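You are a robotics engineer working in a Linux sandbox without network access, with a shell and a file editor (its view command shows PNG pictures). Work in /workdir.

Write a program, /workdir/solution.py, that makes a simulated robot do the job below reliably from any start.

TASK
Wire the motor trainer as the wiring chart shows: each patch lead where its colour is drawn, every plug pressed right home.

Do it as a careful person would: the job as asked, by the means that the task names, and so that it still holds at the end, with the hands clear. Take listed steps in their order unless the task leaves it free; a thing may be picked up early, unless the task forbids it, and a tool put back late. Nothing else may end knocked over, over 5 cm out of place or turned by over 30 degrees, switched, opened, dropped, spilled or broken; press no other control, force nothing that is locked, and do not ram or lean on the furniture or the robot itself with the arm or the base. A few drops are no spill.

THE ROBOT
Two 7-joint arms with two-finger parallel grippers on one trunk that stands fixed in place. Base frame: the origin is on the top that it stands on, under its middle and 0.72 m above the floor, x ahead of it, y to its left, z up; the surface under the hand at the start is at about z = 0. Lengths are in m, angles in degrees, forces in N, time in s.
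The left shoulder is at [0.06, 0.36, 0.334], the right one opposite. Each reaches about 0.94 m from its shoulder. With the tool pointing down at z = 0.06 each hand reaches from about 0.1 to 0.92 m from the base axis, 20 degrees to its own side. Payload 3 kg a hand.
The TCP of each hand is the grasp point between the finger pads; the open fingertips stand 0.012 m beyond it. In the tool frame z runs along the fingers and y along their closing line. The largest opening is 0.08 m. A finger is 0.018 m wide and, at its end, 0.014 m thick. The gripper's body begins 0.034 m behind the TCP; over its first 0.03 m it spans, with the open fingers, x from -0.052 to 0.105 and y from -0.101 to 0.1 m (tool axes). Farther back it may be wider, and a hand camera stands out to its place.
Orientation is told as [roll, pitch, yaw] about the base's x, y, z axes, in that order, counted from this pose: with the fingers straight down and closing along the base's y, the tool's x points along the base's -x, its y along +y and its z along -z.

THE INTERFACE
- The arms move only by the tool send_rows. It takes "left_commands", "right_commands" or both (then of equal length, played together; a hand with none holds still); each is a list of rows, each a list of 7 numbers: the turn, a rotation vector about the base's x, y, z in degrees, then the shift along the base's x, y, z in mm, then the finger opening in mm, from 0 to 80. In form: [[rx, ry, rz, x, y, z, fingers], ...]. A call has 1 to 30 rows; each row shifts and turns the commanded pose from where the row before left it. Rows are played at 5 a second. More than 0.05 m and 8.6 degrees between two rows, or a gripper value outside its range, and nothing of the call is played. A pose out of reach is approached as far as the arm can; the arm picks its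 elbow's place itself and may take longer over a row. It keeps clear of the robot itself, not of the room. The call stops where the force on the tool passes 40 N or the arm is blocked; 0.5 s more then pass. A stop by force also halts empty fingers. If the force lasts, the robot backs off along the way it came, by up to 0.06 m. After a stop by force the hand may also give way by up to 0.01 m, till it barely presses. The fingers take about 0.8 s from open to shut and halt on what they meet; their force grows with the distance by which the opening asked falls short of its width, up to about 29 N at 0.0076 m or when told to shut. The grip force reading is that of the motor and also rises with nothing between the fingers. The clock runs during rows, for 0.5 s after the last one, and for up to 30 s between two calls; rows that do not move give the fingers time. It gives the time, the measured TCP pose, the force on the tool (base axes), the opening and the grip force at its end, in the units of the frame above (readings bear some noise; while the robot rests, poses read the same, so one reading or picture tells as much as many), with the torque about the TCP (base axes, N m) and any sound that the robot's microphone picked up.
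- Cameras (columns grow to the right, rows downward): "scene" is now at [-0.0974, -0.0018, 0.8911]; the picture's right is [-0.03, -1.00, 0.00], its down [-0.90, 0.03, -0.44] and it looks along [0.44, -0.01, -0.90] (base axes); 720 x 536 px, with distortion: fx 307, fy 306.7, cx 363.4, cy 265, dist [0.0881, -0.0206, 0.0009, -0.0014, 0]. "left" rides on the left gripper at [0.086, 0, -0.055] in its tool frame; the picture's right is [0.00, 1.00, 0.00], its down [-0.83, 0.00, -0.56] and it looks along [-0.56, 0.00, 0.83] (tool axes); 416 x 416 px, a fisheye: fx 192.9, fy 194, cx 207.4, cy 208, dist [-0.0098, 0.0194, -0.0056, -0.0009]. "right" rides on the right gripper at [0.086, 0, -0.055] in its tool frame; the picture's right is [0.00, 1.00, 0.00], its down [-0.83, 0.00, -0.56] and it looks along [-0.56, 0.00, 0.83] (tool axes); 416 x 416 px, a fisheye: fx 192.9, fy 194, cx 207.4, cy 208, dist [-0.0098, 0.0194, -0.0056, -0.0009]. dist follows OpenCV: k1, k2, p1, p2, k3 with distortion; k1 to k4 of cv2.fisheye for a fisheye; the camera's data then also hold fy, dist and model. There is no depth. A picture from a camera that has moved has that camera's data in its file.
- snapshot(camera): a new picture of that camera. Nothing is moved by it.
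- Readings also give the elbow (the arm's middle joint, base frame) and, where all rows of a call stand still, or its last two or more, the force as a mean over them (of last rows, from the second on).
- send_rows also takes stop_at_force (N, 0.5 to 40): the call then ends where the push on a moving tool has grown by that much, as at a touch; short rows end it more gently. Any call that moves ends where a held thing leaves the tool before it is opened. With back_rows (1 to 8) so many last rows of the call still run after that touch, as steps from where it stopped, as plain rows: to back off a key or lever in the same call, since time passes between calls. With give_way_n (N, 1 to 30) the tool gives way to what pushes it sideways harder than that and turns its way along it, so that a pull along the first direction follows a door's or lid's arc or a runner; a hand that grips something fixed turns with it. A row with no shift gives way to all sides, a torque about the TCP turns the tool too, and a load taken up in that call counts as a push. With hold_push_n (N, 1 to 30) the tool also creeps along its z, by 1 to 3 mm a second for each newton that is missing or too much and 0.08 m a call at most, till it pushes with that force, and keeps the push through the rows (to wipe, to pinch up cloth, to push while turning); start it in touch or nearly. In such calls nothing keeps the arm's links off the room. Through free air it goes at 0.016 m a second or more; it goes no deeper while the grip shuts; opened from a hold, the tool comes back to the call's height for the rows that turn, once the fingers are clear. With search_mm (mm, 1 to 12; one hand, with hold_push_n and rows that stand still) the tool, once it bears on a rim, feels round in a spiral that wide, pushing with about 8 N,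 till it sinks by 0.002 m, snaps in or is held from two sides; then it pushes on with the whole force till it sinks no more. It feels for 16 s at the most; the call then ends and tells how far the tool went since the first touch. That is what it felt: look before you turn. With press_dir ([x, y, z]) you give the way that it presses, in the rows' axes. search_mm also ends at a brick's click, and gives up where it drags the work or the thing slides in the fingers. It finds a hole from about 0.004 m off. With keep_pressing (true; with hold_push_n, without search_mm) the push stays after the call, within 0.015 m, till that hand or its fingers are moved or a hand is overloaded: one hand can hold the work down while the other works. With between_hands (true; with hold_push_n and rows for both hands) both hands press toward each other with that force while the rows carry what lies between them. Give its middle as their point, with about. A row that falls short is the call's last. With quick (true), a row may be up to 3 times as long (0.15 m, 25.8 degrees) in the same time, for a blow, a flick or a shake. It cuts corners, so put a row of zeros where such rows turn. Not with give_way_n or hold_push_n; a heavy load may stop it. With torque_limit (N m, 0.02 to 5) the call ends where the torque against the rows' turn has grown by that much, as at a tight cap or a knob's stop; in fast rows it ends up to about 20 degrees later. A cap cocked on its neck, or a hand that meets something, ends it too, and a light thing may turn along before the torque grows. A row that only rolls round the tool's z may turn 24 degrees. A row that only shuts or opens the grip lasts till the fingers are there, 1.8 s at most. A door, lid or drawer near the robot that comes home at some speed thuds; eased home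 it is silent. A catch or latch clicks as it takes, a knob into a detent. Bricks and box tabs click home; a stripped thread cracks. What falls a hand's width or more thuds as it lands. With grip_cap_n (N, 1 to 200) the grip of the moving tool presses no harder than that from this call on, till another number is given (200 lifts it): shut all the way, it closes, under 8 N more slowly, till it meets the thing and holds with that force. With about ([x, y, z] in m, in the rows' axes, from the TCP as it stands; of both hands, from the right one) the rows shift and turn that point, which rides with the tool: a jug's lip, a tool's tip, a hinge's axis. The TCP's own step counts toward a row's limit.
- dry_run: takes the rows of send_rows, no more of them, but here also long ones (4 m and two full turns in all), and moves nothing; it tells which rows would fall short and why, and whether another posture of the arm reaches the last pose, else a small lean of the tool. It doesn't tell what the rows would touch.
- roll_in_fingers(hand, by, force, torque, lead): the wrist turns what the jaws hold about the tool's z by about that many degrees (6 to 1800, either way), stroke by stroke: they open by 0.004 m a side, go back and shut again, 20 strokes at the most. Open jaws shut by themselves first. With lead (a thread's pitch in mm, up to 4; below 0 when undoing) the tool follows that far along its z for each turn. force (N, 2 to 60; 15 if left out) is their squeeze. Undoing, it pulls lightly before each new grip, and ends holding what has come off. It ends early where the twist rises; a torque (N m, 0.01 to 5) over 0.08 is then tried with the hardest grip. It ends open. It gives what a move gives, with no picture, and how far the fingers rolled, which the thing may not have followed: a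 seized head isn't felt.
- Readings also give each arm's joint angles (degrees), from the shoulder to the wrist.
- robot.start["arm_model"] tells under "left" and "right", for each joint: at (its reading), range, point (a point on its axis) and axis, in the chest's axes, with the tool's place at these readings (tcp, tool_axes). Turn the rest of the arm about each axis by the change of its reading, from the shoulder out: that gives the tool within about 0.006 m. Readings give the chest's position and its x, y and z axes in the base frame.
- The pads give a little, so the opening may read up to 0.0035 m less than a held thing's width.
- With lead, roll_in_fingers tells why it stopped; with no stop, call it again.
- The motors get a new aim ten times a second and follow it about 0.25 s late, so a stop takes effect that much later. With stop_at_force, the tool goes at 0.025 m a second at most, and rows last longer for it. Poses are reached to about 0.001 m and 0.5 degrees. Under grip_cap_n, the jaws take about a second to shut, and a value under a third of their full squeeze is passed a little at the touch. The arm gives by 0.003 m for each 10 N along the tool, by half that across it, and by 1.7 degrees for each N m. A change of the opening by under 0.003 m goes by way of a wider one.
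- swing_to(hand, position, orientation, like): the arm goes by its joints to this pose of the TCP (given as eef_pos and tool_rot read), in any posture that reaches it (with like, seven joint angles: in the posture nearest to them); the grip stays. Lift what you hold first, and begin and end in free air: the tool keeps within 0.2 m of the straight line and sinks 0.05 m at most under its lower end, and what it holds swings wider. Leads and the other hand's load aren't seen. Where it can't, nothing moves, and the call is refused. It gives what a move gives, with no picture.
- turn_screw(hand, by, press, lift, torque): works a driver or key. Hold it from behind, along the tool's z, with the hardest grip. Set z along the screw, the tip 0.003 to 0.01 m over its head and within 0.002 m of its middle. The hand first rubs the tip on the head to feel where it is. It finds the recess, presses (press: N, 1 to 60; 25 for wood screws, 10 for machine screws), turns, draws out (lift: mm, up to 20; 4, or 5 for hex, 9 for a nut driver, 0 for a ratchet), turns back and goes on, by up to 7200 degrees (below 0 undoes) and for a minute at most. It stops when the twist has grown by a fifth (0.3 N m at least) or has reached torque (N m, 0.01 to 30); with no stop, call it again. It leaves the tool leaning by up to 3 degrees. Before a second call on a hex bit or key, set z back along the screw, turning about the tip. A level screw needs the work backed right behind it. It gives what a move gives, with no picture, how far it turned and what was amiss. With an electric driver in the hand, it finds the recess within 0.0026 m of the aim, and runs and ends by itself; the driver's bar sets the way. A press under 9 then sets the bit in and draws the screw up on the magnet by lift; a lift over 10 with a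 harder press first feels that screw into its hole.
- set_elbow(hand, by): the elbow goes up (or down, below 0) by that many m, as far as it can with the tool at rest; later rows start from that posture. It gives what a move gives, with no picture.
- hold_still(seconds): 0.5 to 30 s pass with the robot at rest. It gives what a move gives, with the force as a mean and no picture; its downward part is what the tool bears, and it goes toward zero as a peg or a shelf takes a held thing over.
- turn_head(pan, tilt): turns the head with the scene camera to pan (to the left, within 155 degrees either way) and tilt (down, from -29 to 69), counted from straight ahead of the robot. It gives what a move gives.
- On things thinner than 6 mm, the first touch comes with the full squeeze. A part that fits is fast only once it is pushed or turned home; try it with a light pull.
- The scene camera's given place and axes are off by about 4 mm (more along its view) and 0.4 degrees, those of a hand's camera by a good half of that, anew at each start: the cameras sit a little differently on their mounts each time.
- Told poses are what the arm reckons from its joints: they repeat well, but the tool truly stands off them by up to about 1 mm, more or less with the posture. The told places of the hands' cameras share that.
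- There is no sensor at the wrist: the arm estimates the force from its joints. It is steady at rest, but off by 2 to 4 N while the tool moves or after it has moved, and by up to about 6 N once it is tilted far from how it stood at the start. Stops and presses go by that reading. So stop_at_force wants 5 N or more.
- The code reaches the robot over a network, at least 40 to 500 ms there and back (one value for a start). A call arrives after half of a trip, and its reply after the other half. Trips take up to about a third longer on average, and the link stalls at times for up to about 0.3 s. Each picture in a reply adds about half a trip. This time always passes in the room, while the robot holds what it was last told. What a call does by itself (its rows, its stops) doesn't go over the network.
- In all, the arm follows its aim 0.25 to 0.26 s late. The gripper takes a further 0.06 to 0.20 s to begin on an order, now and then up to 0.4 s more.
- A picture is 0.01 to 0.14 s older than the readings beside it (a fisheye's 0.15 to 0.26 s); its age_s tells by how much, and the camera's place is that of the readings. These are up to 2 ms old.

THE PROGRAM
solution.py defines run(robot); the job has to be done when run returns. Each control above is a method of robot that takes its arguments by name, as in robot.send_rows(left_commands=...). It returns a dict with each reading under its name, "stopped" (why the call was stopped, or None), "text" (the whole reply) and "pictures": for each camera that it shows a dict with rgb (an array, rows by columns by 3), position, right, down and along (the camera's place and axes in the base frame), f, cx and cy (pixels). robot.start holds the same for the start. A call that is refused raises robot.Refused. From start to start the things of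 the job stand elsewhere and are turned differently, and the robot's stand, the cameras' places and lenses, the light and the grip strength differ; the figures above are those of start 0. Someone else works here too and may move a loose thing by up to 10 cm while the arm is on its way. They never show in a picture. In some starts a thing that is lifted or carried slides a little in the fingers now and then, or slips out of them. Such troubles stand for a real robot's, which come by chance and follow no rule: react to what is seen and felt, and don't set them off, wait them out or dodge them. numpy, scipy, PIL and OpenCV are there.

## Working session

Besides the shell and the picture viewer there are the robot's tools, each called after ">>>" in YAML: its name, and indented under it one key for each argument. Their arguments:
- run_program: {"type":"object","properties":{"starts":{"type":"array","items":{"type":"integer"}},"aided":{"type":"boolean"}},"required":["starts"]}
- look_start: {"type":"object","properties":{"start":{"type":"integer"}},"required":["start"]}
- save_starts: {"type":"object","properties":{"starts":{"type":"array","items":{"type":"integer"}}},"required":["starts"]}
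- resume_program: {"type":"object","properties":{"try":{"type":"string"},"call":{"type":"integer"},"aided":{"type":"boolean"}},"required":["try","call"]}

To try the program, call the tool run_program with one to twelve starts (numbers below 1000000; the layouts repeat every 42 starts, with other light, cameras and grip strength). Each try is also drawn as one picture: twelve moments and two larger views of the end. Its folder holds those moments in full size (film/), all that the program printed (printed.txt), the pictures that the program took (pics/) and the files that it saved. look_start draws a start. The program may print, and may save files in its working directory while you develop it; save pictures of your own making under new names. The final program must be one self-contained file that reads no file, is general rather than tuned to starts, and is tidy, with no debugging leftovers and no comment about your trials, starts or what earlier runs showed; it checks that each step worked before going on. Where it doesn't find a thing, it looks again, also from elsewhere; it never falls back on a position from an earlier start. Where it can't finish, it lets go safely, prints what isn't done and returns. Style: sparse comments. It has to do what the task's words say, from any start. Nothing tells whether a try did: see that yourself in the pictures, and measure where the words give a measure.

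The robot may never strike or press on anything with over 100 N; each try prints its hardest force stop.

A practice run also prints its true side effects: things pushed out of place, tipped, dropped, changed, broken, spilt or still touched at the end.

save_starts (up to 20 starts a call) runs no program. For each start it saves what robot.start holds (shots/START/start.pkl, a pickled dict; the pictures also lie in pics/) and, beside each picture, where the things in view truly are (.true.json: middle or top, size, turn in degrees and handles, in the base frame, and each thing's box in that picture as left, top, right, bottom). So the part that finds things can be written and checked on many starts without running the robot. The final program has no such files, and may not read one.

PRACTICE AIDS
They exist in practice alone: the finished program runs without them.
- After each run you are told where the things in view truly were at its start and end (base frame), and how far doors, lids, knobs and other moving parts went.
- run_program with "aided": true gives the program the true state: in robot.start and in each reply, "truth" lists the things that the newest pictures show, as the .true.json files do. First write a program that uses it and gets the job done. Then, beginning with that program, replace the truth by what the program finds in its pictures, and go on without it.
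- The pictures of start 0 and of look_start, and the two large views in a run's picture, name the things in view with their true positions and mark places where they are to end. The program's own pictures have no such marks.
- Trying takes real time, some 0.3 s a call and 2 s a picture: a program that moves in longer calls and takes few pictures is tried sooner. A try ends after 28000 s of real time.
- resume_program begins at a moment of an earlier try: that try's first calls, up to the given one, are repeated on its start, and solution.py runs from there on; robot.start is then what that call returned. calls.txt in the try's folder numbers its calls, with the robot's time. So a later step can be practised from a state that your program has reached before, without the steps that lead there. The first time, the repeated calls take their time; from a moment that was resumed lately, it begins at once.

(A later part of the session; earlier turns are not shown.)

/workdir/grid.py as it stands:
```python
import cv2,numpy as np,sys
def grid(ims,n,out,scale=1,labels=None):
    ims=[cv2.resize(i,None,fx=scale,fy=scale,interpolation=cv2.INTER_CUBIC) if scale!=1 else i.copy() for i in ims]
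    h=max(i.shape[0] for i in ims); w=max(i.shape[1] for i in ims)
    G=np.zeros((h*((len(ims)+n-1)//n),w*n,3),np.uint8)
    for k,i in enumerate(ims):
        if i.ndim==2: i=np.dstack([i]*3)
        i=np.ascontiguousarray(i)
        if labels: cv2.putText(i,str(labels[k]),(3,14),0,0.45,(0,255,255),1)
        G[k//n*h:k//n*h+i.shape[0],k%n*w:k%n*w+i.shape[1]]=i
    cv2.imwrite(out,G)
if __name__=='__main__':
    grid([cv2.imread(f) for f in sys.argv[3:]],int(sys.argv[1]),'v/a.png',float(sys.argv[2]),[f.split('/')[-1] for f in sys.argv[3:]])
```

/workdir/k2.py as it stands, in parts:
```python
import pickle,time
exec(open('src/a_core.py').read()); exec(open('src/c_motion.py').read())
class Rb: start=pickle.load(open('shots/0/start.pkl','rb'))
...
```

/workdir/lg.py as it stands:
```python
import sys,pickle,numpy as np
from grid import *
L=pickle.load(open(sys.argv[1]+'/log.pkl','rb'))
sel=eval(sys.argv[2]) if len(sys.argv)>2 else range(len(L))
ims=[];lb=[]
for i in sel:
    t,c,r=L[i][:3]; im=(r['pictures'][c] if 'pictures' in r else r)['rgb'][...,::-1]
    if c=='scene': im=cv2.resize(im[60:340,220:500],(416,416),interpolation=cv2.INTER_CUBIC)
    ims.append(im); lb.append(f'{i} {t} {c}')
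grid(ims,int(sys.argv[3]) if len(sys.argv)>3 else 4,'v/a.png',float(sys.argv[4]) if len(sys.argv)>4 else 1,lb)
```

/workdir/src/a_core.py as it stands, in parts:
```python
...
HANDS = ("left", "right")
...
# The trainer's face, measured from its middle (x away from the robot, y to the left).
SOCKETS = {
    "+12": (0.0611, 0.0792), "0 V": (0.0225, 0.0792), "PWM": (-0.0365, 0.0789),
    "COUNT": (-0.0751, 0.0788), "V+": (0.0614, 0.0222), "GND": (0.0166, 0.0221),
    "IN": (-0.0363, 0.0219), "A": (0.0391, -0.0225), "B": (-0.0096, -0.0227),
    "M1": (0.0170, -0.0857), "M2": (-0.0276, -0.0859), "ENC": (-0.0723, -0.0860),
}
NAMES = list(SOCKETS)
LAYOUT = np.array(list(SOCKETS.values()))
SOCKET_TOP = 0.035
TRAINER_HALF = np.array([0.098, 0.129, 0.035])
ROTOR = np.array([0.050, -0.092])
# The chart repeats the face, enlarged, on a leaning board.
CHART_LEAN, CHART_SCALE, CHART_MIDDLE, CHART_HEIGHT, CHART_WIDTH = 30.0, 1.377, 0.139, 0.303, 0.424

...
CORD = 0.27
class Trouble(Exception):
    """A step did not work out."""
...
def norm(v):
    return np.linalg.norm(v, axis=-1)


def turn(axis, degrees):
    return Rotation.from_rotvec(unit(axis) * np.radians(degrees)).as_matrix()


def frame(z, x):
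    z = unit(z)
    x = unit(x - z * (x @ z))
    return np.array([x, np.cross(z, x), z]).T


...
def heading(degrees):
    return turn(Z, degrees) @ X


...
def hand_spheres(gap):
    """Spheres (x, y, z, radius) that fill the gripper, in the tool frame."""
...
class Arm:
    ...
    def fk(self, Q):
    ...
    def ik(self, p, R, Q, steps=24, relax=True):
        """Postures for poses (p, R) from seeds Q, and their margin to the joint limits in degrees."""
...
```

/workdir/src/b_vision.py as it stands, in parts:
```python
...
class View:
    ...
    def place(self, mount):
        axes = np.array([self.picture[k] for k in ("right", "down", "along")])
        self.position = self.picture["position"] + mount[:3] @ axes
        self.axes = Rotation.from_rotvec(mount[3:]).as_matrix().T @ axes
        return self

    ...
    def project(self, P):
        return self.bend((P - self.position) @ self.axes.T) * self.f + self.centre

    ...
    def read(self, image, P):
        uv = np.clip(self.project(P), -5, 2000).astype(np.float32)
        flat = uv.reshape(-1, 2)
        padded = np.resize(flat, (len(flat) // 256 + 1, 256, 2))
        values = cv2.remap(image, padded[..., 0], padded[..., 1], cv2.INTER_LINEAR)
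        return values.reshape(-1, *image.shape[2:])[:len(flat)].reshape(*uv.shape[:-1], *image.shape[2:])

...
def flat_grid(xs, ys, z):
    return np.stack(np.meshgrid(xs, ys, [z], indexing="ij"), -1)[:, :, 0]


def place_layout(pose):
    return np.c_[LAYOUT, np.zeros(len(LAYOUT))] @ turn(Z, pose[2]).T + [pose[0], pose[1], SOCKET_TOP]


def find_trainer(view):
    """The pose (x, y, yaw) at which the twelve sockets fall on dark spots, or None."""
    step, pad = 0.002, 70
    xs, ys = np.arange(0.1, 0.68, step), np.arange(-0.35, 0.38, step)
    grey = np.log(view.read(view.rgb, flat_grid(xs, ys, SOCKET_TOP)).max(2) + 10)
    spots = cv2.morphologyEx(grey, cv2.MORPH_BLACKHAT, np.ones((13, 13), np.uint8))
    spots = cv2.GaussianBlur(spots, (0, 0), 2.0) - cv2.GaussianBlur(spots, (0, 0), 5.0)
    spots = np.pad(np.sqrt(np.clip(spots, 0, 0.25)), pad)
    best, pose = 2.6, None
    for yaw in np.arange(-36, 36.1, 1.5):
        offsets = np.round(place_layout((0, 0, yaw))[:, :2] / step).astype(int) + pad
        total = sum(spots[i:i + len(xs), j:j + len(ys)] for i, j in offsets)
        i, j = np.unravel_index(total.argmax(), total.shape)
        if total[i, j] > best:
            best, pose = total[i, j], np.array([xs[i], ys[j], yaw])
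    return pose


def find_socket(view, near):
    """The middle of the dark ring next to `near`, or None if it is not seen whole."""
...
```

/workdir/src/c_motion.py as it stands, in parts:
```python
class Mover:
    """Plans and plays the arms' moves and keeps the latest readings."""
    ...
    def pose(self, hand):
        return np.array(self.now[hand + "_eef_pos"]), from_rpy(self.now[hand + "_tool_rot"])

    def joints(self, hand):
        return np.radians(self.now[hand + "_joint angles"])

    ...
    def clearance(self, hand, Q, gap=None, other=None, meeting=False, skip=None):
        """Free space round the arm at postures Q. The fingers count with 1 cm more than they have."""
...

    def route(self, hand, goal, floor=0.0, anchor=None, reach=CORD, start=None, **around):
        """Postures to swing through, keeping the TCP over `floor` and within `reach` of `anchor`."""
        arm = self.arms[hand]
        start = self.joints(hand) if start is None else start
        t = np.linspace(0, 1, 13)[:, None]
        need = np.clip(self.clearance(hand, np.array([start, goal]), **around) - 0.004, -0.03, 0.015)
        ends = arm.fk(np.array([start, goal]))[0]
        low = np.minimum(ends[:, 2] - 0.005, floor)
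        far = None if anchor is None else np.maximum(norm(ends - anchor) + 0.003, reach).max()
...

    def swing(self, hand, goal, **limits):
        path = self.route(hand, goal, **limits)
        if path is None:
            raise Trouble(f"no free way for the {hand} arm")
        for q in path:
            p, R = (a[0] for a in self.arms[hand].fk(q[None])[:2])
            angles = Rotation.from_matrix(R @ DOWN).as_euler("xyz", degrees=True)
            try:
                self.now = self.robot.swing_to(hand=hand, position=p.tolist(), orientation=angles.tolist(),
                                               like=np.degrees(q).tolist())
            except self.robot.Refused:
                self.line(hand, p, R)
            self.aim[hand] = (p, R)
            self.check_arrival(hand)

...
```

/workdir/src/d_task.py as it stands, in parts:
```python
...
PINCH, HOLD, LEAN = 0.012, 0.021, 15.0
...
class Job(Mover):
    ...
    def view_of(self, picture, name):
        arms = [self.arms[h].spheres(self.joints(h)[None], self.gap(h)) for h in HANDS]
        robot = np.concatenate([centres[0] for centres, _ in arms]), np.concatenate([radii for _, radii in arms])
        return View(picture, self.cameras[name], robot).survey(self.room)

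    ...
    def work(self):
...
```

```bash
cd /workdir && tail -5 runs/013_start10/calls.txt | cut -c1-200; ls runs/013_start10 runs/013_start10/film | head -40
python3 - <<'EOF'
import re
s=open('src/c_motion.py').read()
a=s.index("    def route("); b=s.index("    def swing(")
new='''    def route(self, hand, goal, floor=0.0, anchor=None, reach=CORD, **around):
        """Postures to swing through, keeping the TCP over `floor` and within `reach` of `anchor`."""
        arm, start = self.arms[hand], self.joints(hand)
        t = np.linspace(0, 1, 13)[:, None]
        fade = np.clip(1 - 3 * t[:, 0], 0, 1)
        lack = 0.015 - np.clip(self.clearance(hand, np.array([start, goal]), **around) - 0.004, -0.03, 0.015)
        ends = arm.fk(np.array([start, goal]))[0]
        low = np.minimum(ends[:, 2] - 0.005, floor)
        far = None if anchor is None else np.maximum(norm(ends - anchor) + 0.003, reach).max()

        def passable(A, B, first=False, last=False):
            A, B = np.broadcast_arrays(np.atleast_2d(A), np.atleast_2d(B))
            Q = A[:, None] * (1 - t) + B[:, None] * t
            tcp = arm.fk(Q.reshape(-1, 7))[0].reshape(len(A), len(t), 3)
            straight = tcp[:, :1] * (1 - t) + tcp[:, -1:] * t
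            lowest = np.minimum(low[0] if first else floor, low[1] if last else floor)
            ok = tcp[..., 2].min(1) >= np.maximum(lowest, straight[..., 2].min(1) - 0.04)
            ok &= norm(tcp - straight).max(1) < 0.17
            if far is not None:
                ok &= norm(tcp - anchor).max(1) <= far
            if ok.any():
                free = self.clearance(hand, Q[ok].reshape(-1, 7), **around).reshape(-1, len(t))
                ok[ok] = (free >= 0.015 - first * fade * lack[0] - last * fade[::-1] * lack[1]).all(1)
            return ok

        if passable(start, goal, True, True)[0]:
            return [goal]
        for spread in (0.04, 0.08, 0.12, 0.04, 0.16, 0.2):
            share = np.clip(self.rng.uniform(-0.15, 1.15, (70, 1)), 0, 1)
            Q = start * (1 - share) + goal * share
            p = ends[0] * (1 - share) + ends[1] * share
            p = p + self.rng.normal(size=p.shape) * spread * 0.6 + Z * spread * (1 if far is None else 0.3)
            vias, margin = arm.ik(p, arm.fk(Q)[1], Q, steps=12, relax=False)
            vias = vias[margin > 5]
            if not len(vias):
                continue
            A, B = vias[passable(start, vias, first=True)], vias[passable(vias, goal, last=True)]
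            hop = norm(A[:, None] - B)
            length = norm(A - start)[:, None] + hop + (hop > 0) + norm(B - goal)
            i, j = np.unravel_index(np.argsort(length, None)[:60], length.shape)
            for k in np.flatnonzero(passable(A[i], B[j]))[:1] if len(i) else ():
                return [A[i[k]], goal] if hop[i[k], j[k]] == 0 else [A[i[k]], B[j[k]], goal]
        return None

'''
open('src/c_motion.py','w').write(s[:a]+new+s[b:])
EOF
cat > dev.py <<'EOF'


class Spy:
    """Development only: logs every call."""
    def __init__(self, robot):
        self.r = robot; self.start = robot.start; self.Refused = robot.Refused
        self.log = []; self.last = robot.start; self.n = 0; self.job = None; self.states = {}
        self.out = open('trace.txt', 'w')
        import time; self.time = time; self.t0 = time.time()
    def note(self, *a):
        with np.printoptions(precision=4, suppress=True, linewidth=300, legacy='1.25'):
            print('[%d %.0fs %.0fr]' % (self.n, self.last.get('clock', 0), self.time.time() - self.t0), *a, file=self.out); self.out.flush()
    def keep(self):
        import pickle, zlib
        def plain(v):
            if isinstance(v, (Plug, Room, Arm, Camera)): return ('@', type(v).__name__, {k: plain(x) for k, x in v.__dict__.items() if k != 'grid'})
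            if isinstance(v, dict): return {k: plain(x) for k, x in v.items() if k not in ('pictures', 'truth')}
            if isinstance(v, list): return [plain(x) for x in v]
            return v
        self.states[self.n] = zlib.compress(pickle.dumps({k: plain(v) for k, v in self.job.__dict__.items() if k not in ('robot', 'views')}))
    def __getattr__(self, name):
        def call(**k):
            import sys
            f = sys._getframe(1); names = []
            while f and f.f_code.co_name not in ('run', 'work'): names.append(f.f_code.co_name); f = f.f_back
            tag = '>'.join(n for n in names[::-1] if n not in ('seat_plug', 'look', 'send', 'look_from', 'shift', '_seat', 'wire'))
            try: r = getattr(self.r, name)(**k)
            except self.Refused as e:
                self.note('REFUSED', name, tag, str(e)[:300]); raise
            self.n += 1
            if name == 'snapshot':
                self.keep()
                self.log.append((tag, k['camera'], dict(pictures=r['pictures'], n=self.n)))
                self.note('snap', len(self.log) - 1, k['camera'], tag)
            else:
                self.last = r
                h = k.get('hand') or ('left' if 'left_commands' in k else 'right')
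                heard = [l for l in r['text'].split('\n') if 'heard' in l]
                self.note('   ', tag, h[0], r[h + '_eef_pos'], [round(a) for a in r[h + '_tool_rot']], 'F', r[h + '_ft_force'], 'gap', r[h + '_finger_gap'], *heard, (r['stopped'] or '')[:90])
            return r
        return call
    def save(self):
        import pickle
        self.keep()
        pickle.dump(self.log, open('log.pkl', 'wb')); pickle.dump(self.states, open('states.pkl', 'wb'))


def revive(blob):
    import pickle, zlib
    def back(v):
        if isinstance(v, tuple) and len(v) == 3 and isinstance(v[0], str) and v[0] == '@':
            o = globals()[v[1]].__new__(globals()[v[1]]); o.__dict__.update(back(v[2]))
            if v[1] == 'Camera': o.grid = None
            return o
        if isinstance(v, dict): return {k: back(x) for k, x in v.items()}
        if isinstance(v, list): return [back(x) for x in v]
        return v
    d = back(pickle.loads(zlib.decompress(blob)))
    class R: start = dict(d['now'], arm_model=None)
    job = Job.__new__(Job)
    real = Mover.__init__; Mover.__init__ = lambda s, r: None
    Job.__init__(job, None); Mover.__init__ = real
    job.__dict__.update(d); job.views = []
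    return job


RESUME = None
_seat0 = Job.seat_plug
def _seat(self, *a, **k):
    if isinstance(self.robot, Spy): self.robot.keep(); note('=====', *a)
    return _seat0(self, *a, **k)
Job.seat_plug = _seat
_trouble = Trouble.__init__
def _tr(self, *a):
    _trouble(self, *a)
    if 'SPY' in globals(): SPY.note('TROUBLE', *a); SPY.states.setdefault(SPY.n, None) or SPY.keep()
Trouble.__init__ = _tr
def run(robot):
    global note, SPY
    SPY = spy = Spy(robot); note = spy.note
    try:
        if RESUME:
            import base64
            spy.job = job = revive(base64.b64decode(RESUME[1])); job.robot = spy; spy.n = RESUME[0]
            job.study = lambda: None
            job.study = type('S', (), {'__call__': lambda s: job.__dict__.pop('study')})()
        else: spy.job = job = Job(spy)
        job.work()
    except Exception:
        import traceback; spy.note(traceback.format_exc()); print(traceback.format_exc()[-300:])
    spy.save()
EOF
cat > build.sh <<'EOF'
#!/bin/sh
# build.sh [run call]
cd /workdir; cat src/a_core.py src/b_vision.py src/c_motion.py src/d_task.py dev.py > solution.py
if [ -n "$1" ]; then python3 -c "
import pickle,base64,sys
s=pickle.load(open('$1/states.pkl','rb'))[$2]
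print('RESUME =',repr(($2,base64.b64encode(s).decode())))" >> solution.py; fi
python3 -m py_compile solution.py
EOF
cat > off.py <<'EOF'
# offline access to a logged run: from off import *; job,view=at('runs/X',snap_index)
import pickle,numpy as np
exec(''.join(open('/workdir/'+f).read() for f in ('src/a_core.py','src/b_vision.py','src/c_motion.py','src/d_task.py','dev.py')))
note=lambda *a:print(*a)
np.set_printoptions(precision=4,suppress=True,linewidth=200,legacy='1.25')
_c={}
def load(run):
    if run not in _c: _c[run]=pickle.load(open(run+'/log.pkl','rb')),pickle.load(open(run+'/states.pkl','rb'))
    return _c[run]
def state(run,n):
    j=revive(load(run)[1][n]); j.robot=None; return j
def at(run,i):
    t,c,r=load(run)[0][i]; j=state(run,r['n']); return j,j.view_of(r['pictures'][c],c)
EOF
./build.sh
```

```text
55 75.2 s send_rows
56 77.2 s send_rows
57 78.6 s send_rows
58 79.8 s send_rows
59 81.7 s send_rows
runs/013_start10:
calls.txt
film
film.png
log.pkl
pics
printed.txt
solution.py
trace.txt

runs/013_start10/film:
00_0s.png
01_5s.png
02_16s.png
03_21s.png
04_26s.png
05_38s.png
06_45s.png
07_56s.png
08_62s.png
09_68s.png
10_79s.png
11_82s.png
```

>>> run_program:
  starts: [10]

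```text
start 10: the program ran to its end; ended at 107 s after 75 calls; force stops 0; side effects: none; picture: runs/014_start10/film.png
truly, at the start (base frame, m): red patch lead middle [0.274, 0.161, 0.003]; red banana plug middle [0.213, 0.14, 0.006], turned -107.0 degrees; red banana plug middle [0.204, 0.112, 0.006], turned -107.0 degrees; black patch lead middle [0.322, 0.242, 0.003]; black banana plug middle [0.229, 0.248, 0.006], turned -85.0 degrees; black banana plug middle [0.232, 0.218, 0.006], turned -85.0 degrees; yellow patch lead middle [0.385, 0.367, 0.003]; yellow banana plug middle [0.293, 0.353, 0.006], turned -73.0 degrees; yellow banana plug middle [0.302, 0.325, 0.006], turned -73.0 degrees; blue patch lead middle [0.267, -0.122, 0.003]; blue banana plug middle [0.184, -0.078, 0.006], turned -100.0 degrees; blue banana plug middle [0.179, -0.108, 0.006], turned -100.0 degrees; green patch lead middle [0.485, -0.186, 0.003]; green banana plug middle [0.392, -0.204, 0.006], turned -65.0 degrees; green banana plug middle [0.405, -0.231, 0.006], turned -65.0 degrees; orange patch lead middle [0.321, -0.319, 0.002]
truly, at the end (base frame, m): red patch lead middle [0.274, 0.161, 0.003]; red banana plug middle [0.213, 0.14, 0.006], turned -107.0 degrees; red banana plug middle [0.204, 0.112, 0.006], turned -107.0 degrees; black patch lead middle [0.348, 0.123, 0.046]; black banana plug middle [0.297, 0.235, 0.009], turned -153.0 degrees; black banana plug middle [0.387, 0.098, 0.045], turned -105.0 degrees; yellow patch lead middle [0.385, 0.367, 0.003]; yellow banana plug middle [0.293, 0.353, 0.006], turned -73.0 degrees; yellow banana plug middle [0.302, 0.325, 0.006], turned -73.0 degrees; blue patch lead middle [0.267, -0.122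, 0.003]; blue banana plug middle [0.184, -0.078, 0.006], turned -100.0 degrees; blue banana plug middle [0.179, -0.108, 0.006], turned -100.0 degrees; green patch lead middle [0.485, -0.186, 0.003]; green banana plug middle [0.392, -0.204, 0.006], turned -65.0 degrees; green banana plug middle [0.405, -0.231, 0.006], turned -65.0 degrees; orange patch lead middle [0.321, -0.319, 0.002]
(min(todo, key=self.urgency))
    ~~~~~~~~~~~~~~^^^^^^^^^^^^^^^^^^^^^^^^^^^^^
  File "solution.py", line 1445, in _seat
    return _seat0(self, *a, **k)
  File "solution.py", line 1348, in seat_plug
    raise Trouble(f"no way to take a {colour} plug")
<run_path>.Trouble: no way to take a black plug
```

```bash
cd /workdir && tail -n +38 runs/014_start10/trace.txt | grep -v '^  ' | cut -c1-220; python3 lg.py runs/014_start10 "[11,12,13,14,15,16]" 3 1
```

```text
[36 49s 54r] {'red': (4, 0.12), 'orange': (0, 0.2), 'yellow': (0, 0.18), 'green': (0, 0.11), 'blue': (0, 0.1), 'black': (0, 0.09)}
[36 49s 54r] ===== black
[37 52s 56r]     locate>survey>swing r [0.273, 0.2468, 0.1738] [-6, 4, -3] F [-0.2, -1.2, 2.0] gap 0.0799 
[38 53s 57r]     locate>survey>settle r [0.2732, 0.2466, 0.1738] [-6, 4, -3] F [-0.4, -0.4, 1.4] gap 0.0799 
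[39 53s 58r] snap 11 right locate>survey
[39 53s 59r] black [(array([0.2212, 0.2169, 0.0055]), array([-0.9944, -0.1058,  0.0016]), 0.72), (array([0.2183, 0.247 , 0.0055]), array([-0.9944, -0.1053, -0.0017]), 0.69)]
[40 55s 60r]     pick>grip r [0.2732, 0.2466, 0.1737] [-6, 4, -3] F [-0.7, -0.5, 1.5] gap 0.0216 
[41 56s 61r]     pick>swing r [0.2098, 0.2159, 0.074] [0, 0, 6] F [-0.4, 0.3, 2.6] gap 0.0216 
[42 57s 62r]     pick>settle r [0.2097, 0.2158, 0.0738] [0, 0, 6] F [-0.1, 0.6, 2.1] gap 0.0216 
[43 57s 63r] snap 12 right pick
[44 58s 64r]     pick>line r [0.21, 0.2171, 0.0364] [0, 0, 6] F [-0.1, -1.5, 2.9] gap 0.0148 
[45 60s 65r]     pick>line r [0.21, 0.2165, 0.0138] [0, 0, 6] F [0.0, 0.6, 2.9] gap 0.0148 
[46 61s 66r]     pick>grip r [0.2099, 0.2164, 0.0137] [0, 0, 6] F [0.1, 0.7, 2.3] gap 0.0025 
[47 62s 68r]     pick>line r [0.2099, 0.2164, 0.0442] [0, 0, 6] F [-1.2, -0.2, 0.5] gap 0.0025 
[48 63s 70r]     pick>line r [0.2096, 0.2165, 0.0999] [0, 0, 6] F [0.1, -0.4, 1.0] gap 0.0025 
[49 67s 78r]     hand_over>swing r [0.3685, 0.1528, 0.1492] [9, -39, 53] F [0.5, -0.1, 1.5] gap 0.0025 
[50 68s 80r]     hand_over>grip l [0.3603, 0.4998, 0.3603] [0, 0, 0] F [-0.7, 1.2, 0.3] gap 0.0266 
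[51 70s 84r]     hand_over>swing l [0.3987, 0.2177, 0.1984] [-50, -2, -20] F [-2.5, -1.7, 2.2] gap 0.0266 
[52 71s 85r]     hand_over>settle l [0.3987, 0.218, 0.1985] [-50, -2, -20] F [-2.5, -1.7, 2.2] gap 0.0266 
[53 71s 86r] snap 13 left hand_over
[54 72s 87r]     hand_over>line l [0.395, 0.204, 0.1883] [-49, -2, -20] F [-1.4, 0.9, 2.6] gap 0.0266 
[55 74s 91r]     hand_over>line l [0.3869, 0.1788, 0.1648] [-49, -2, -20] F [-1.8, 0.9, 2.7] gap 0.0266 
[56 76s 94r]     hand_over>grip l [0.3863, 0.1788, 0.1647] [-49, -2, -20] F [-1.5, -0.1, 3.3] gap 0.0108 
[57 77s 98r]     hand_over>grip r [0.3689, 0.1527, 0.1487] [9, -39, 54] F [0.6, -1.3, 1.8] gap 0.0216 
[58 78s 101r]     hand_over>line r [0.3547, 0.1166, 0.1944] [9, -39, 53] F [2.6, 1.3, 0.0] gap 0.0216 
[59 81s 109r]     hand_over>park>swing r [0.4082, -0.1433, 0.3041] [-42, -24, 36] F [1.1, 0.6, 0.6] gap 0.0216 
[60 83s 115r]     hand_over>park>swing r [0.3601, -0.5002, 0.4004] [0, 0, 0] F [1.2, 0.4, -0.3] gap 0.0216 
[61 85s 119r]     insert>swing l [0.3871, 0.0989, 0.136] [0, -15, -105] F [0.0, 1.6, 1.4] gap 0.0108 
[62 87s 122r]     insert>line l [0.3872, 0.0992, 0.085] [0, -15, -105] F [-0.4, 1.8, 2.4] gap 0.0108 
[63 87s 124r] snap 14 left insert
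[63 87s 124r] in hand [-0.0002  0.     -0.0006] 0.40358703654486544
[63 87s 124r] socket [ 0.0004 -0.0038  0.    ]
[64 88s 126r]     insert>line l [0.3876, 0.0956, 0.0783] [0, -15, -105] F [-0.9, 1.3, 2.1] gap 0.0108 
[65 89s 129r]     insert>press>line l [0.3878, 0.0954, 0.0738] [0, -15, -105] F [-1.4, 2.2, 1.9] gap 0.0108 stopped in row 1 (left hand): the force on the tool changed by as much as was asked; the c
[65 89s 129r] short 0.017800000000042004 False
[66 95s 143r]     insert l [0.3875, 0.0987, 0.058] [0, -15, -105] F [-1.6, 0.3, 3.4] gap 0.0108 heard: snap stopped in row 3 (left hand): it sank and bears again, or is held from two sides; the comm
[66 95s 143r] clock: 94.7
left_eef_pos: [0.3875, 0.0987, 0.058]
left_tool_rot: [0.4, -15.0, -104.9]
left_ft_force: [-1.6, 0.3, 3.4]
left_mean force: [-1.38, 3.2, 7.67]
left_moment: [0.1, -0.24, 0.11]
left_finger_gap: 0.0108
left_grasp_force: 27.1
left_joint angles: [22.4, 15.7, 18.4, 150.8, 49.2, 11.3, -113.1]
left_elbow: [0.1991, 0.275, 0.617]
right_eef_pos: [0.3599, -0.5001, 0.3999]
right_tool_rot: [0.0, 0.2,
[67 96s 144r]     insert>let_go>line l [0.3875, 0.0987, 0.058] [0, -15, -105] F [-2.5, 0.9, 3.3] gap 0.0108 
[68 97s 145r]     insert>let_go>grip l [0.3875, 0.0988, 0.058] [0, -15, -105] F [-2.8, 0.5, 3.1] gap 0.0198 
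[69 99s 148r]     insert>let_go>line l [0.3872, 0.0986, 0.1681] [0, -15, -105] F [-1.6, 1.4, -2.0] gap 0.0198 
[70 99s 148r] snap 15 left insert>let_go
[70 99s 149r] {'red': (0, 0.07), 'orange': (0, 0.2), 'yellow': (0, 0.18), 'green': (0, 0.11), 'blue': (0, 0.1), 'black': (1, -0.89)}
[70 99s 149r] ===== black
[71 102s 151r]     locate>survey>park>swing l [0.36, 0.4999, 0.3598] [0, 0, 0] F [-1.5, -0.1, -2.5] gap 0.0198 
[72 105s 153r]     locate>survey>swing r [0.3486, 0.1194, 0.2196] [-2, -7, 14] F [1.9, -1.0, 2.0] gap 0.0216 
[73 106s 154r]     locate>survey>swing r [0.2926, 0.2522, 0.1878] [4, -4, 16] F [-0.9, -1.1, 1.2] gap 0.0216 
[74 107s 155r]     locate>survey>settle r [0.2927, 0.252, 0.1883] [4, -4, 16] F [-0.1, -1.9, 0.8] gap 0.0216 
[75 107s 155r] snap 16 right locate>survey
[75 107s 156r] black [(array([0.2913, 0.2425, 0.0055]), array([-0.4801,  0.8522, -0.208 ]), 0.64)]
[75 107s 156r] TROUBLE no way to take a black plug
[75 107s 156r] Traceback (most recent call last):
<run_path>.Trouble: no way to take a black plug
```

View /workdir/v/a.png

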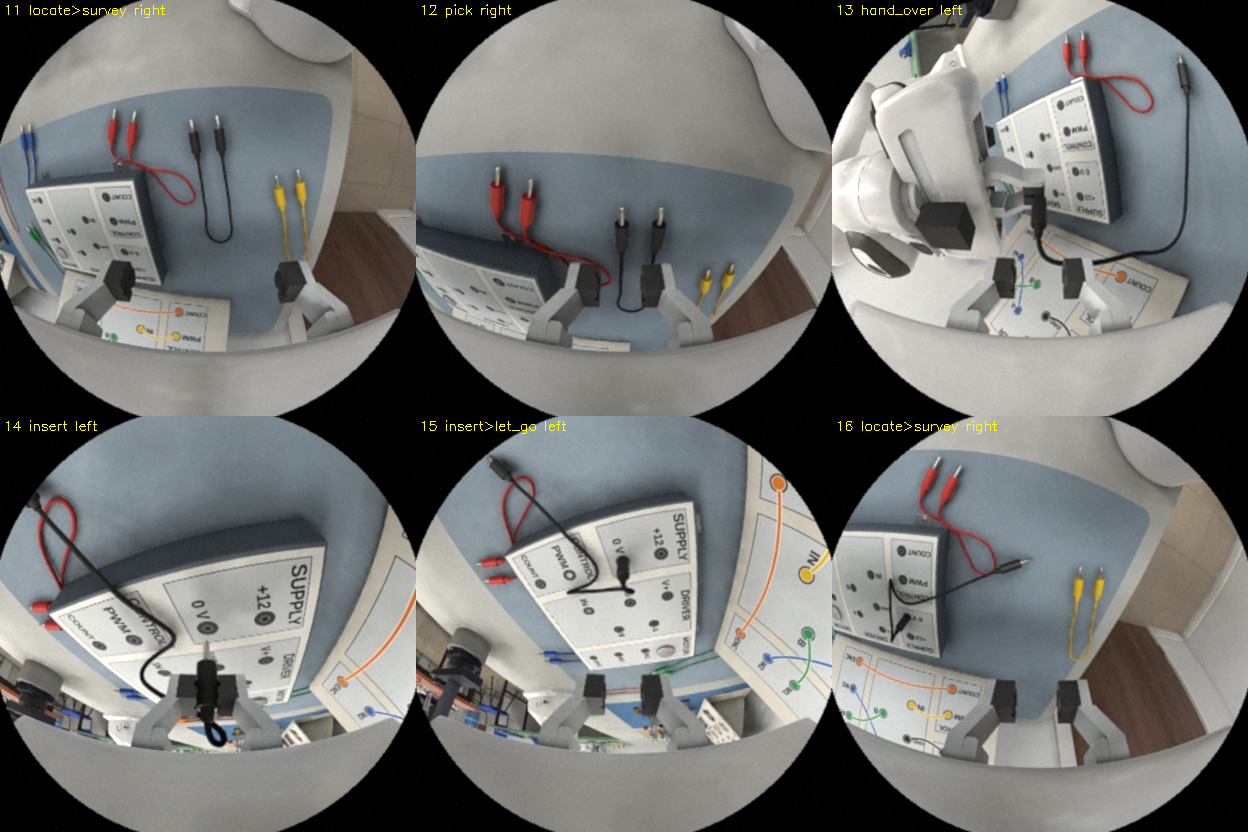

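```bash
cd /workdir && cat > t5.py <<'EOF'
from off import *
from grid import *
ims=[]
for i in (14,15):
    j,v=at('runs/014_start10',i)
    print(j.trainer_for, j.cameras['left'].mount, j.cameras['right'].mount, v.picture.get('age_s'))
    im=cv2.resize(v.picture['rgb'][...,::-1],None,fx=3,fy=3,interpolation=cv2.INTER_CUBIC)
    for n,P in zip(NAMES,place_layout(j.trainer_for['left'])):
        f=find_socket(v,P); print(n,P,None if f is None else (f-P)*1000)
        ring=P+0.007*np.array([heading(a) for a in range(0,360,20)])
        cv2.polylines(im,[(v.project(ring)*3+1).round().astype(np.int32)],True,(0,255,0),1)
    ims.append(im[300:950,250:1000])
cv2.imwrite('v/a.png',np.hstack(ims))
EOF
python3 t5.py
```

```text
{'left': array([ 0.3652,  0.0193, -0.3096]), 'right': array([ 0.3635,  0.0208, -0.0533])} [ 0.0003  0.0018 -0.0042 -0.0013  0.0002 -0.0025] [ 0.0016  0.0005  0.0027  0.0009  0.001  -0.0054] 0.217
+12 [0.4267 0.0982 0.035 ] [ 0.0029 -3.0066  0.    ]
0 V [0.3881 0.0984 0.035 ] [-0.597  -3.1326  0.    ]
PWM [0.3291 0.0984 0.035 ] [-1.2471 -2.9665  0.    ]
COUNT [0.2905 0.0985 0.035 ] [-1.7949 -2.9912  0.    ]
V+ [0.4267 0.0412 0.035 ] [-0.0298 -3.4737  0.    ]
GND [0.3819 0.0413 0.035 ] None
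IN [0.329  0.0414 0.035 ] None
A [ 0.4042 -0.0034  0.035 ] None
B [ 0.3555 -0.0033  0.035 ] None
M1 [ 0.3817 -0.0665  0.035 ] None
M2 [ 0.3371 -0.0664  0.035 ] None
ENC [ 0.2924 -0.0663  0.035 ] None
{'left': array([ 0.3652,  0.0193, -0.3096]), 'right': array([ 0.3635,  0.0208, -0.0533])} [ 0.0003  0.0018 -0.0042 -0.0013  0.0002 -0.0025] [ 0.0016  0.0005  0.0027  0.0009  0.001  -0.0054] 0.209
+12 [0.4267 0.0982 0.035 ] [-0.5234 -1.2299  0.    ]
0 V [0.3881 0.0984 0.035 ] None
PWM [0.3291 0.0984 0.035 ] [-0.2227 -1.5957  0.    ]
COUNT [0.2905 0.0985 0.035 ] [-0.177  -1.4416  0.    ]
V+ [0.4267 0.0412 0.035 ] [-0.511  -0.8687  0.    ]
GND [0.3819 0.0413 0.035 ] [-0.419  -0.8533  0.    ]
IN [0.329  0.0414 0.035 ] [-0.2527 -0.9251  0.    ]
A [ 0.4042 -0.0034  0.035 ] [-0.4104 -0.5924  0.    ]
B [ 0.3555 -0.0033  0.035 ] [-0.379 -0.853  0.   ]
M1 [ 0.3817 -0.0665  0.035 ] [-0.4182 -0.4222  0.    ]
M2 [ 0.3371 -0.0664  0.035 ] None
ENC [ 0.2924 -0.0663  0.035 ] None
```

View /workdir/v/a.png

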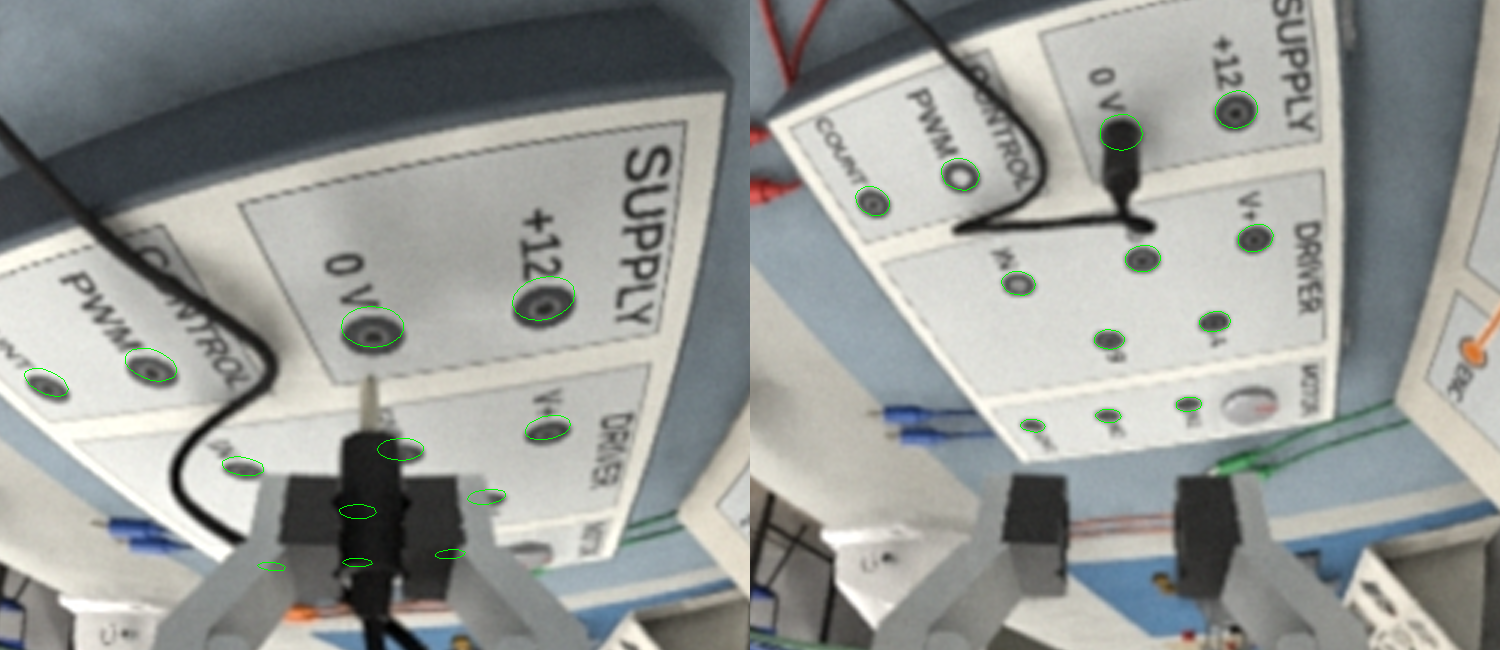

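```bash
cd /workdir && ls runs; sed -n 1,30p t2.py
```

```text
002_start1
004_start0
005_start0
006_start0
007_start0
008_start0
009_start0
010_start0
011_start0
011_start13
011_start17
011_start3
011_start30
011_start6
012_start0
013_start10
014_start10
exec(open('t1.py').read().split("if __name__")[0])
ims=[];E=[]
for s in (0,3,6,13,17,30):
    m,st=load(s); v=View(st['pictures']['scene'],Camera(),spheres(m,st))
    m.room.trainer=find_trainer(v); learn_white(v,m.room); m.room.chart=find_chart(v)
    L=pickle.load(open(f'runs/011_start{s}/log.pkl','rb')); V={}
    for h in HANDS:
        cam=Camera(); V[h]=[]; c0=st['pictures'][h]; A0=np.array([c0[k] for k in ('right','down','along')]); p0,R0=m.pose(h)
        for tag,c,r in L:
            if c==h and tag=='a':
                pic=r['pictures'][h]; D=np.array([pic[k] for k in ('right','down','along')]).T@A0; R=D@R0; p=pic['position']-D@(c0['position']-p0)
                S=hand_spheres(0.08); V[h].append(View(pic,cam,(p+S[:,:3]@R.T,S[:,3])).survey(m.room))
        t=time.time(); tr=calibrate(V[h],find_trainer(V[h][0])); m.room.trainer=tr; learn_white(V[h][0],m.room)
        print(s,h,cam.mount[:3]*1000,np.degrees(cam.mount[3:]),tr,'%.1f'%(time.time()-t))
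    T=json.load(open(f'shots/{s}/pics/000_scene.true.json'))['things']
    views=[V['right'][0],V['right'][2],V['left'][2]]
    for v in views: v.survey(m.room)
    allp=[]; t=time.time()
    for c in COLOURS:
        P=find_plugs(views,c,m.room,lambda P:(P[:,1]>-0.42)&(P[:,0]>0.03)); allp+=P
        for p in P:
            for x in T:
                if x['name']==c+' banana plug' and norm(p.middle-x['centre'])<0.015:
                    u=-heading(x['yaw']+90); d=p.face-x['centre']; E.append([d@u*1000,d@np.cross(Z,u)*1000,p.face[2]*1000,np.degrees(np.arccos(p.pin@u)),p.score])
        print('   ',c,[round(p.score,2) for p in P],end='')
    print(time.time()-t)
    ims.append(draw(views[0],allp)[:600])
E=np.array(E); print(len(E),np.median(E,0),E.std(0),E.max(0),E.min(0))
grid(ims,2,'v/a.png')
```

```bash
cd /workdir && cat > t6.py <<'EOF'
from off import *
import sys
# bundle adjustment of layout + ring height over logged runs
groups=[]
for run in sys.argv[1:]:
    L,S=load(run)
    for h in HANDS:
        obs=[]; last=None
        for i,(t,c,r) in enumerate(L):
            if c==h and 'hand_over' not in t:
                j,v=at(run,i); last=j
        if last is None or h not in last.trainer_for: continue
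        for i,(t,c,r) in enumerate(L):
            if c==h and 'hand_over' not in t and 'pick' not in t and 'survey' not in t:
                j,v=at(run,i); v.place(last.cameras[h].mount)
                f=[(k,find_socket(v,P)) for k,P in enumerate(place_layout(last.trainer_for[h])) if NAMES[k] not in j.room.filled]
                f=[(k,P) for k,P in f if P is not None]
                if len(f)>=4: obs.append((v,[k for k,_ in f],v.project(np.array([P for _,P in f]))))
        groups.append((np.r_[last.cameras[h].mount,last.trainer_for[h]],obs)); print(run,h,len(obs))
def err(x,fixz=None):
    lay=x[:24].reshape(12,2); z=x[24] if fixz is None else fixz; out=[(lay-LAYOUT).mean(0)*1e4,[np.sum((lay-LAYOUT)*LAYOUT[:,::-1]*[1,-1])*1e5]]
    for g,(x0,obs) in enumerate(groups):
        y=x[25+9*g:34+9*g]; P=np.c_[lay,np.zeros(12)]@turn(Z,y[8]).T+[y[6],y[7],z]
        out+=[(v.place(y[:6]).project(P[k])-uv).ravel() for v,k,uv in obs]+[0.3*y[:3]/0.003,0.3*y[3:6]/0.005]
    return np.concatenate(out)
x0=np.r_[LAYOUT.ravel(),0.035,np.concatenate([g[0] for g in groups])]
for fz in (None,0.035):
    f=least_squares(err,x0,args=(fz,),loss='soft_l1',f_scale=0.3,x_scale=[0.001]*25+([0.001]*8+[0.3])*len(groups))
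    print(f.cost,np.median(abs(f.fun)),'z',f.x[24]); print({n:(l*1000).round(1).tolist() for n,l in zip(NAMES,f.x[:24].reshape(12,2))}); print(f.x[25:].reshape(-1,9))
EOF
python3 t6.py runs/014_start10
```

```text
runs/014_start10 left 6
runs/014_start10 right 4
0.9207663539674056 0.05646475399925066 z 0.03648032041089889
{'+12': [60.1, 78.1], '0 V': [22.1, 77.9], 'PWM': [-36.0, 77.7], 'COUNT': [-73.9, 77.6], 'V+': [60.3, 22.0], 'GND': [16.3, 21.8], 'IN': [-35.7, 21.6], 'A': [38.4, -22.1], 'B': [-9.5, -22.2], 'M1': [16.7, -84.1], 'M2': [-27.2, -84.3], 'ENC': [-71.2, -84.5]}
[[ 0.      0.0015 -0.0027 -0.0042  0.0014 -0.0016  0.3654  0.0193 -0.3265]
 [ 0.0016  0.0002  0.0041 -0.0019  0.0008 -0.0048  0.3637  0.0207 -0.0703]]
2.681428308363199 0.08191220087059037 z 0.007608513550371711
{'+12': [60.3, 78.4], '0 V': [22.2, 78.2], 'PWM': [-36.1, 77.9], 'COUNT': [-74.2, 77.8], 'V+': [60.6, 22.0], 'GND': [16.3, 21.9], 'IN': [-35.9, 21.7], 'A': [38.6, -22.2], 'B': [-9.6, -22.3], 'M1': [16.8, -84.5], 'M2': [-27.3, -84.6], 'ENC': [-71.4, -84.7]}
[[-0.0001 -0.     -0.0022 -0.0085  0.0017 -0.002   0.3652  0.0191 -0.2922]
 [ 0.0016 -0.0006  0.0047 -0.0038  0.0007 -0.0048  0.3637  0.0208 -0.0751]]
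```

```bash
cd /workdir && python3 - <<'EOF'
s=open('src/a_core.py').read()
a=s.index('SOCKETS = {'); b=s.index('NAMES =')
s=s[:a]+'''SOCKETS = {
    "+12": (0.0601, 0.0780), "0 V": (0.0221, 0.0779), "PWM": (-0.0360, 0.0777),
    "COUNT": (-0.0739, 0.0776), "V+": (0.0603, 0.0220), "GND": (0.0163, 0.0218),
    "IN": (-0.0357, 0.0216), "A": (0.0384, -0.0221), "B": (-0.0095, -0.0222),
    "M1": (0.0167, -0.0841), "M2": (-0.0272, -0.0843), "ENC": (-0.0712, -0.0845),
}
'''+s[b:]
s=s.replace('SOCKET_TOP = 0.035\n','SOCKET_TOP, RING_TOP = 0.035, 0.0365\n').replace('30.0, 1.377,','30.0, 1.4,')
open('src/a_core.py','w').write(s)
s=open('src/b_vision.py').read()
s=s.replace('[pose[0], pose[1], SOCKET_TOP]','[pose[0], pose[1], RING_TOP]').replace('flat_grid(xs, ys, SOCKET_TOP)','flat_grid(xs, ys, RING_TOP)')
open('src/b_vision.py','w').write(s)
EOF
cat > t5.py <<'EOF'
from off import *
def gap(lean,roll,hold=0.021,way=1,along=0.012,gg=(0.003,0.02)):
    u=X; down=-Z; R=frame(down,way*u)@turn(Y,lean*way)
    corner=R@[-0.009*np.clip(way*lean/30,-1,1),0,0.009]; depth=0.012*(R[:,2]@down)+0.009*abs(R[:,0]@down)
    p=along*u+(0.005-depth)*down-(corner@u)*u
    across=turn(u,roll)@down
    R2=frame(u,across)@turn(Y,-LEAN); p2=-hold*u
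    out=9
    for g1,g2 in ((gg[0],0.026),(gg[1],0.011)):
        A=hand_spheres(g1);B=hand_spheres(g2)
        out=min(out,(norm((p+A[:,:3]@R.T)[:,None]-(p2+B[:,:3]@R2.T))-A[:,3:]-B[:,3]).min())
    return out*1000
rolls=(0,15,30,45,60,75,90,105,120,135,180)
for way in (1,-1):
  print('way',way,rolls)
  for lean in (-45,-30,-20,-10,0,6,12,20,30,40): print(lean,[round(gap(lean,r,way=way)) for r in rolls])
EOF
python3 t5.py
```

```text
way 1 (0, 15, 30, 45, 60, 75, 90, 105, 120, 135, 180)
-45 [9, 8, 7, 7, 8, 9, 10, 10, 9, 8, 8]
-30 [7, 5, 4, 5, 6, 8, 9, 8, 7, 7, 5]
-20 [7, 6, 6, 7, 8, 9, 10, 10, 9, 9, 6]
-10 [9, 8, 9, 9, 10, 11, 11, 12, 11, 10, 4]
0 [11, 11, 11, 11, 10, 11, 12, 11, 11, 10, -6]
6 [13, 13, 12, 11, 10, 9, 6, 5, 6, 7, -10]
12 [15, 13, 12, 11, 9, 4, 0, -2, -1, 0, -14]
20 [15, 13, 10, 9, 2, -4, -8, -10, -9, -10, -27]
30 [10, 10, 7, 0, -7, -14, -20, -24, -20, -22, -43]
40 [-3, -3, -3, -9, -13, -23, -38, -39, -30, -35, -46]
way -1 (0, 15, 30, 45, 60, 75, 90, 105, 120, 135, 180)
-45 [9, 8, 7, 7, 8, 9, 10, 10, 9, 8, 2]
-30 [7, 5, 4, 5, 6, 8, -1, -6, 6, 7, -28]
-20 [7, 6, 6, 7, 8, -2, -17, -22, -5, 9, -35]
-10 [9, 8, 9, 9, 9, -9, -25, -30, -17, -3, -18]
0 [5, 3, 3, 6, 2, -12, -23, -29, -23, -20, -28]
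6 [-4, -6, -6, -2, -2, -13, -23, -30, -32, -28, -23]
12 [-13, -16, -15, -11, -9, -18, -28, -36, -40, -35, -24]
20 [-24, -28, -27, -21, -15, -23, -30, -37, -39, -36, -37]
30 [-23, -25, -25, -22, -22, -24, -27, -30, -33, -37, -44]
40 [-35, -35, -34, -34, -33, -32, -38, -39, -38, -35, -46]
```

```bash
cd /workdir && cat t4.py; sed -n 1,25p t1.py
```

```text
import pickle,time,json,sys
for f in ('a_core','b_vision','c_motion','d_task'): exec(open(f'src/{f}.py').read())
note=lambda *a:None
np.set_printoptions(precision=3,suppress=True,linewidth=170)
WIRING=dict(red=['+12','V+'],black=['0 V','GND'],yellow=['PWM','IN'],blue=['A','M2'],green=['B','M1'],orange=['COUNT','ENC'])
def setup(s):
    class Rb: start=pickle.load(open(f'shots/{s}/start.pkl','rb'))
    j=Job(Rb); v=j.view_of(Rb.start['pictures']['scene'],'scene'); j.room.trainer=find_trainer(v); j.room.chart=find_chart(v); j.wiring=WIRING
    j.now=dict(j.now)
    for h in HANDS: j.parked[h]=j.postures(h,[(np.array(PARK[h]),DOWN)],other=False)[0][0]; j.now[h+'_joint angles']=np.degrees(j.parked[h]); j.opening[h]=0.022
    for t in json.load(open(f'shots/{s}/pics/000_scene.true.json'))['things']:
        if 'plug' in t['name']:
            u=-heading(t['yaw']+90); j.loose[t['name'].split()[0]].append(Plug(np.array([*t['centre'][:2],0.0055])+0.01*u,u))
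    return j
if __name__=='__main__':
  for s in range(int(sys.argv[1]),int(sys.argv[2])):
    j=setup(s); out=[]; t=time.time()
    for c,P in j.loose.items():
        o=''
        for p in P:
            g=j.plan_grasp(c,p,HANDS)
            if g: o+=' %s%.1f'%(g.hand[0],g.cost)
            else:
                g=j.plan_grasp(c,p,HANDS,True); o+=' [%s %.2f,%.2f]'%('tow'+g.hand[0] if g else 'NONE',*p.face[:2])
        out.append(c[:3]+o)
    print(s,' | '.join(out),'%.0f'%(time.time()-t),flush=True)
import pickle,time,json,sys
for f in ('a_core','b_vision','c_motion'): exec(open(f'src/{f}.py').read())
from grid import grid
np.set_printoptions(precision=4,suppress=True,linewidth=170)
def spheres(m,now):
    S=[m.arms[h].spheres(np.radians(now[h+'_joint angles'])[None],now[h+'_finger_gap']) for h in HANDS]
    return np.concatenate([s[0][0] for s in S]),np.concatenate([s[1] for s in S])
def load(s):
    class Rb: start=pickle.load(open(f'shots/{s}/start.pkl','rb'))
    return Mover(Rb),Rb.start
def draw(v,plugs,im=None,k=2):
    im=cv2.resize(v.picture['rgb'][...,::-1],None,fx=k,fy=k,interpolation=cv2.INTER_CUBIC) if im is None else im
    for p in plugs:
        n=unit(np.cross(p.pin,p.face-v.position))*RADIUS
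        P=np.array([p.at(PIN),p.face,p.face+n,p.at(-BODY)+n,p.at(-BODY)-n,p.face-n,p.face])
        cv2.polylines(im,[((v.project(P)*k+(k-1)/2)*8).round().astype(np.int32)],False,(255,0,255),1,cv2.LINE_AA,3)
        cv2.putText(im,'%.2f'%p.score,tuple((v.project(p.at(PIN))*k).astype(int)),0,0.4,(255,0,255),1)
    return im
if __name__=='__main__':
    for s in range(40):
        m,st=load(s); v=View(st['pictures']['scene'],Camera(),spheres(m,st)); t=time.time()
        m.room.trainer=find_trainer(v); learn_white(v,m.room); m.room.chart=find_chart(v)
        w=None
        if m.room.chart is not None: w=read_chart(v.survey(m.room),m.room.chart)
        ok=w and {k:set(x) for k,x in w.items()}==dict(red={'+12','V+'},black={'0 V','GND'},yellow={'PWM','IN'},blue={'A','M2'},green={'B','M1'},orange={'COUNT','ENC'})
```

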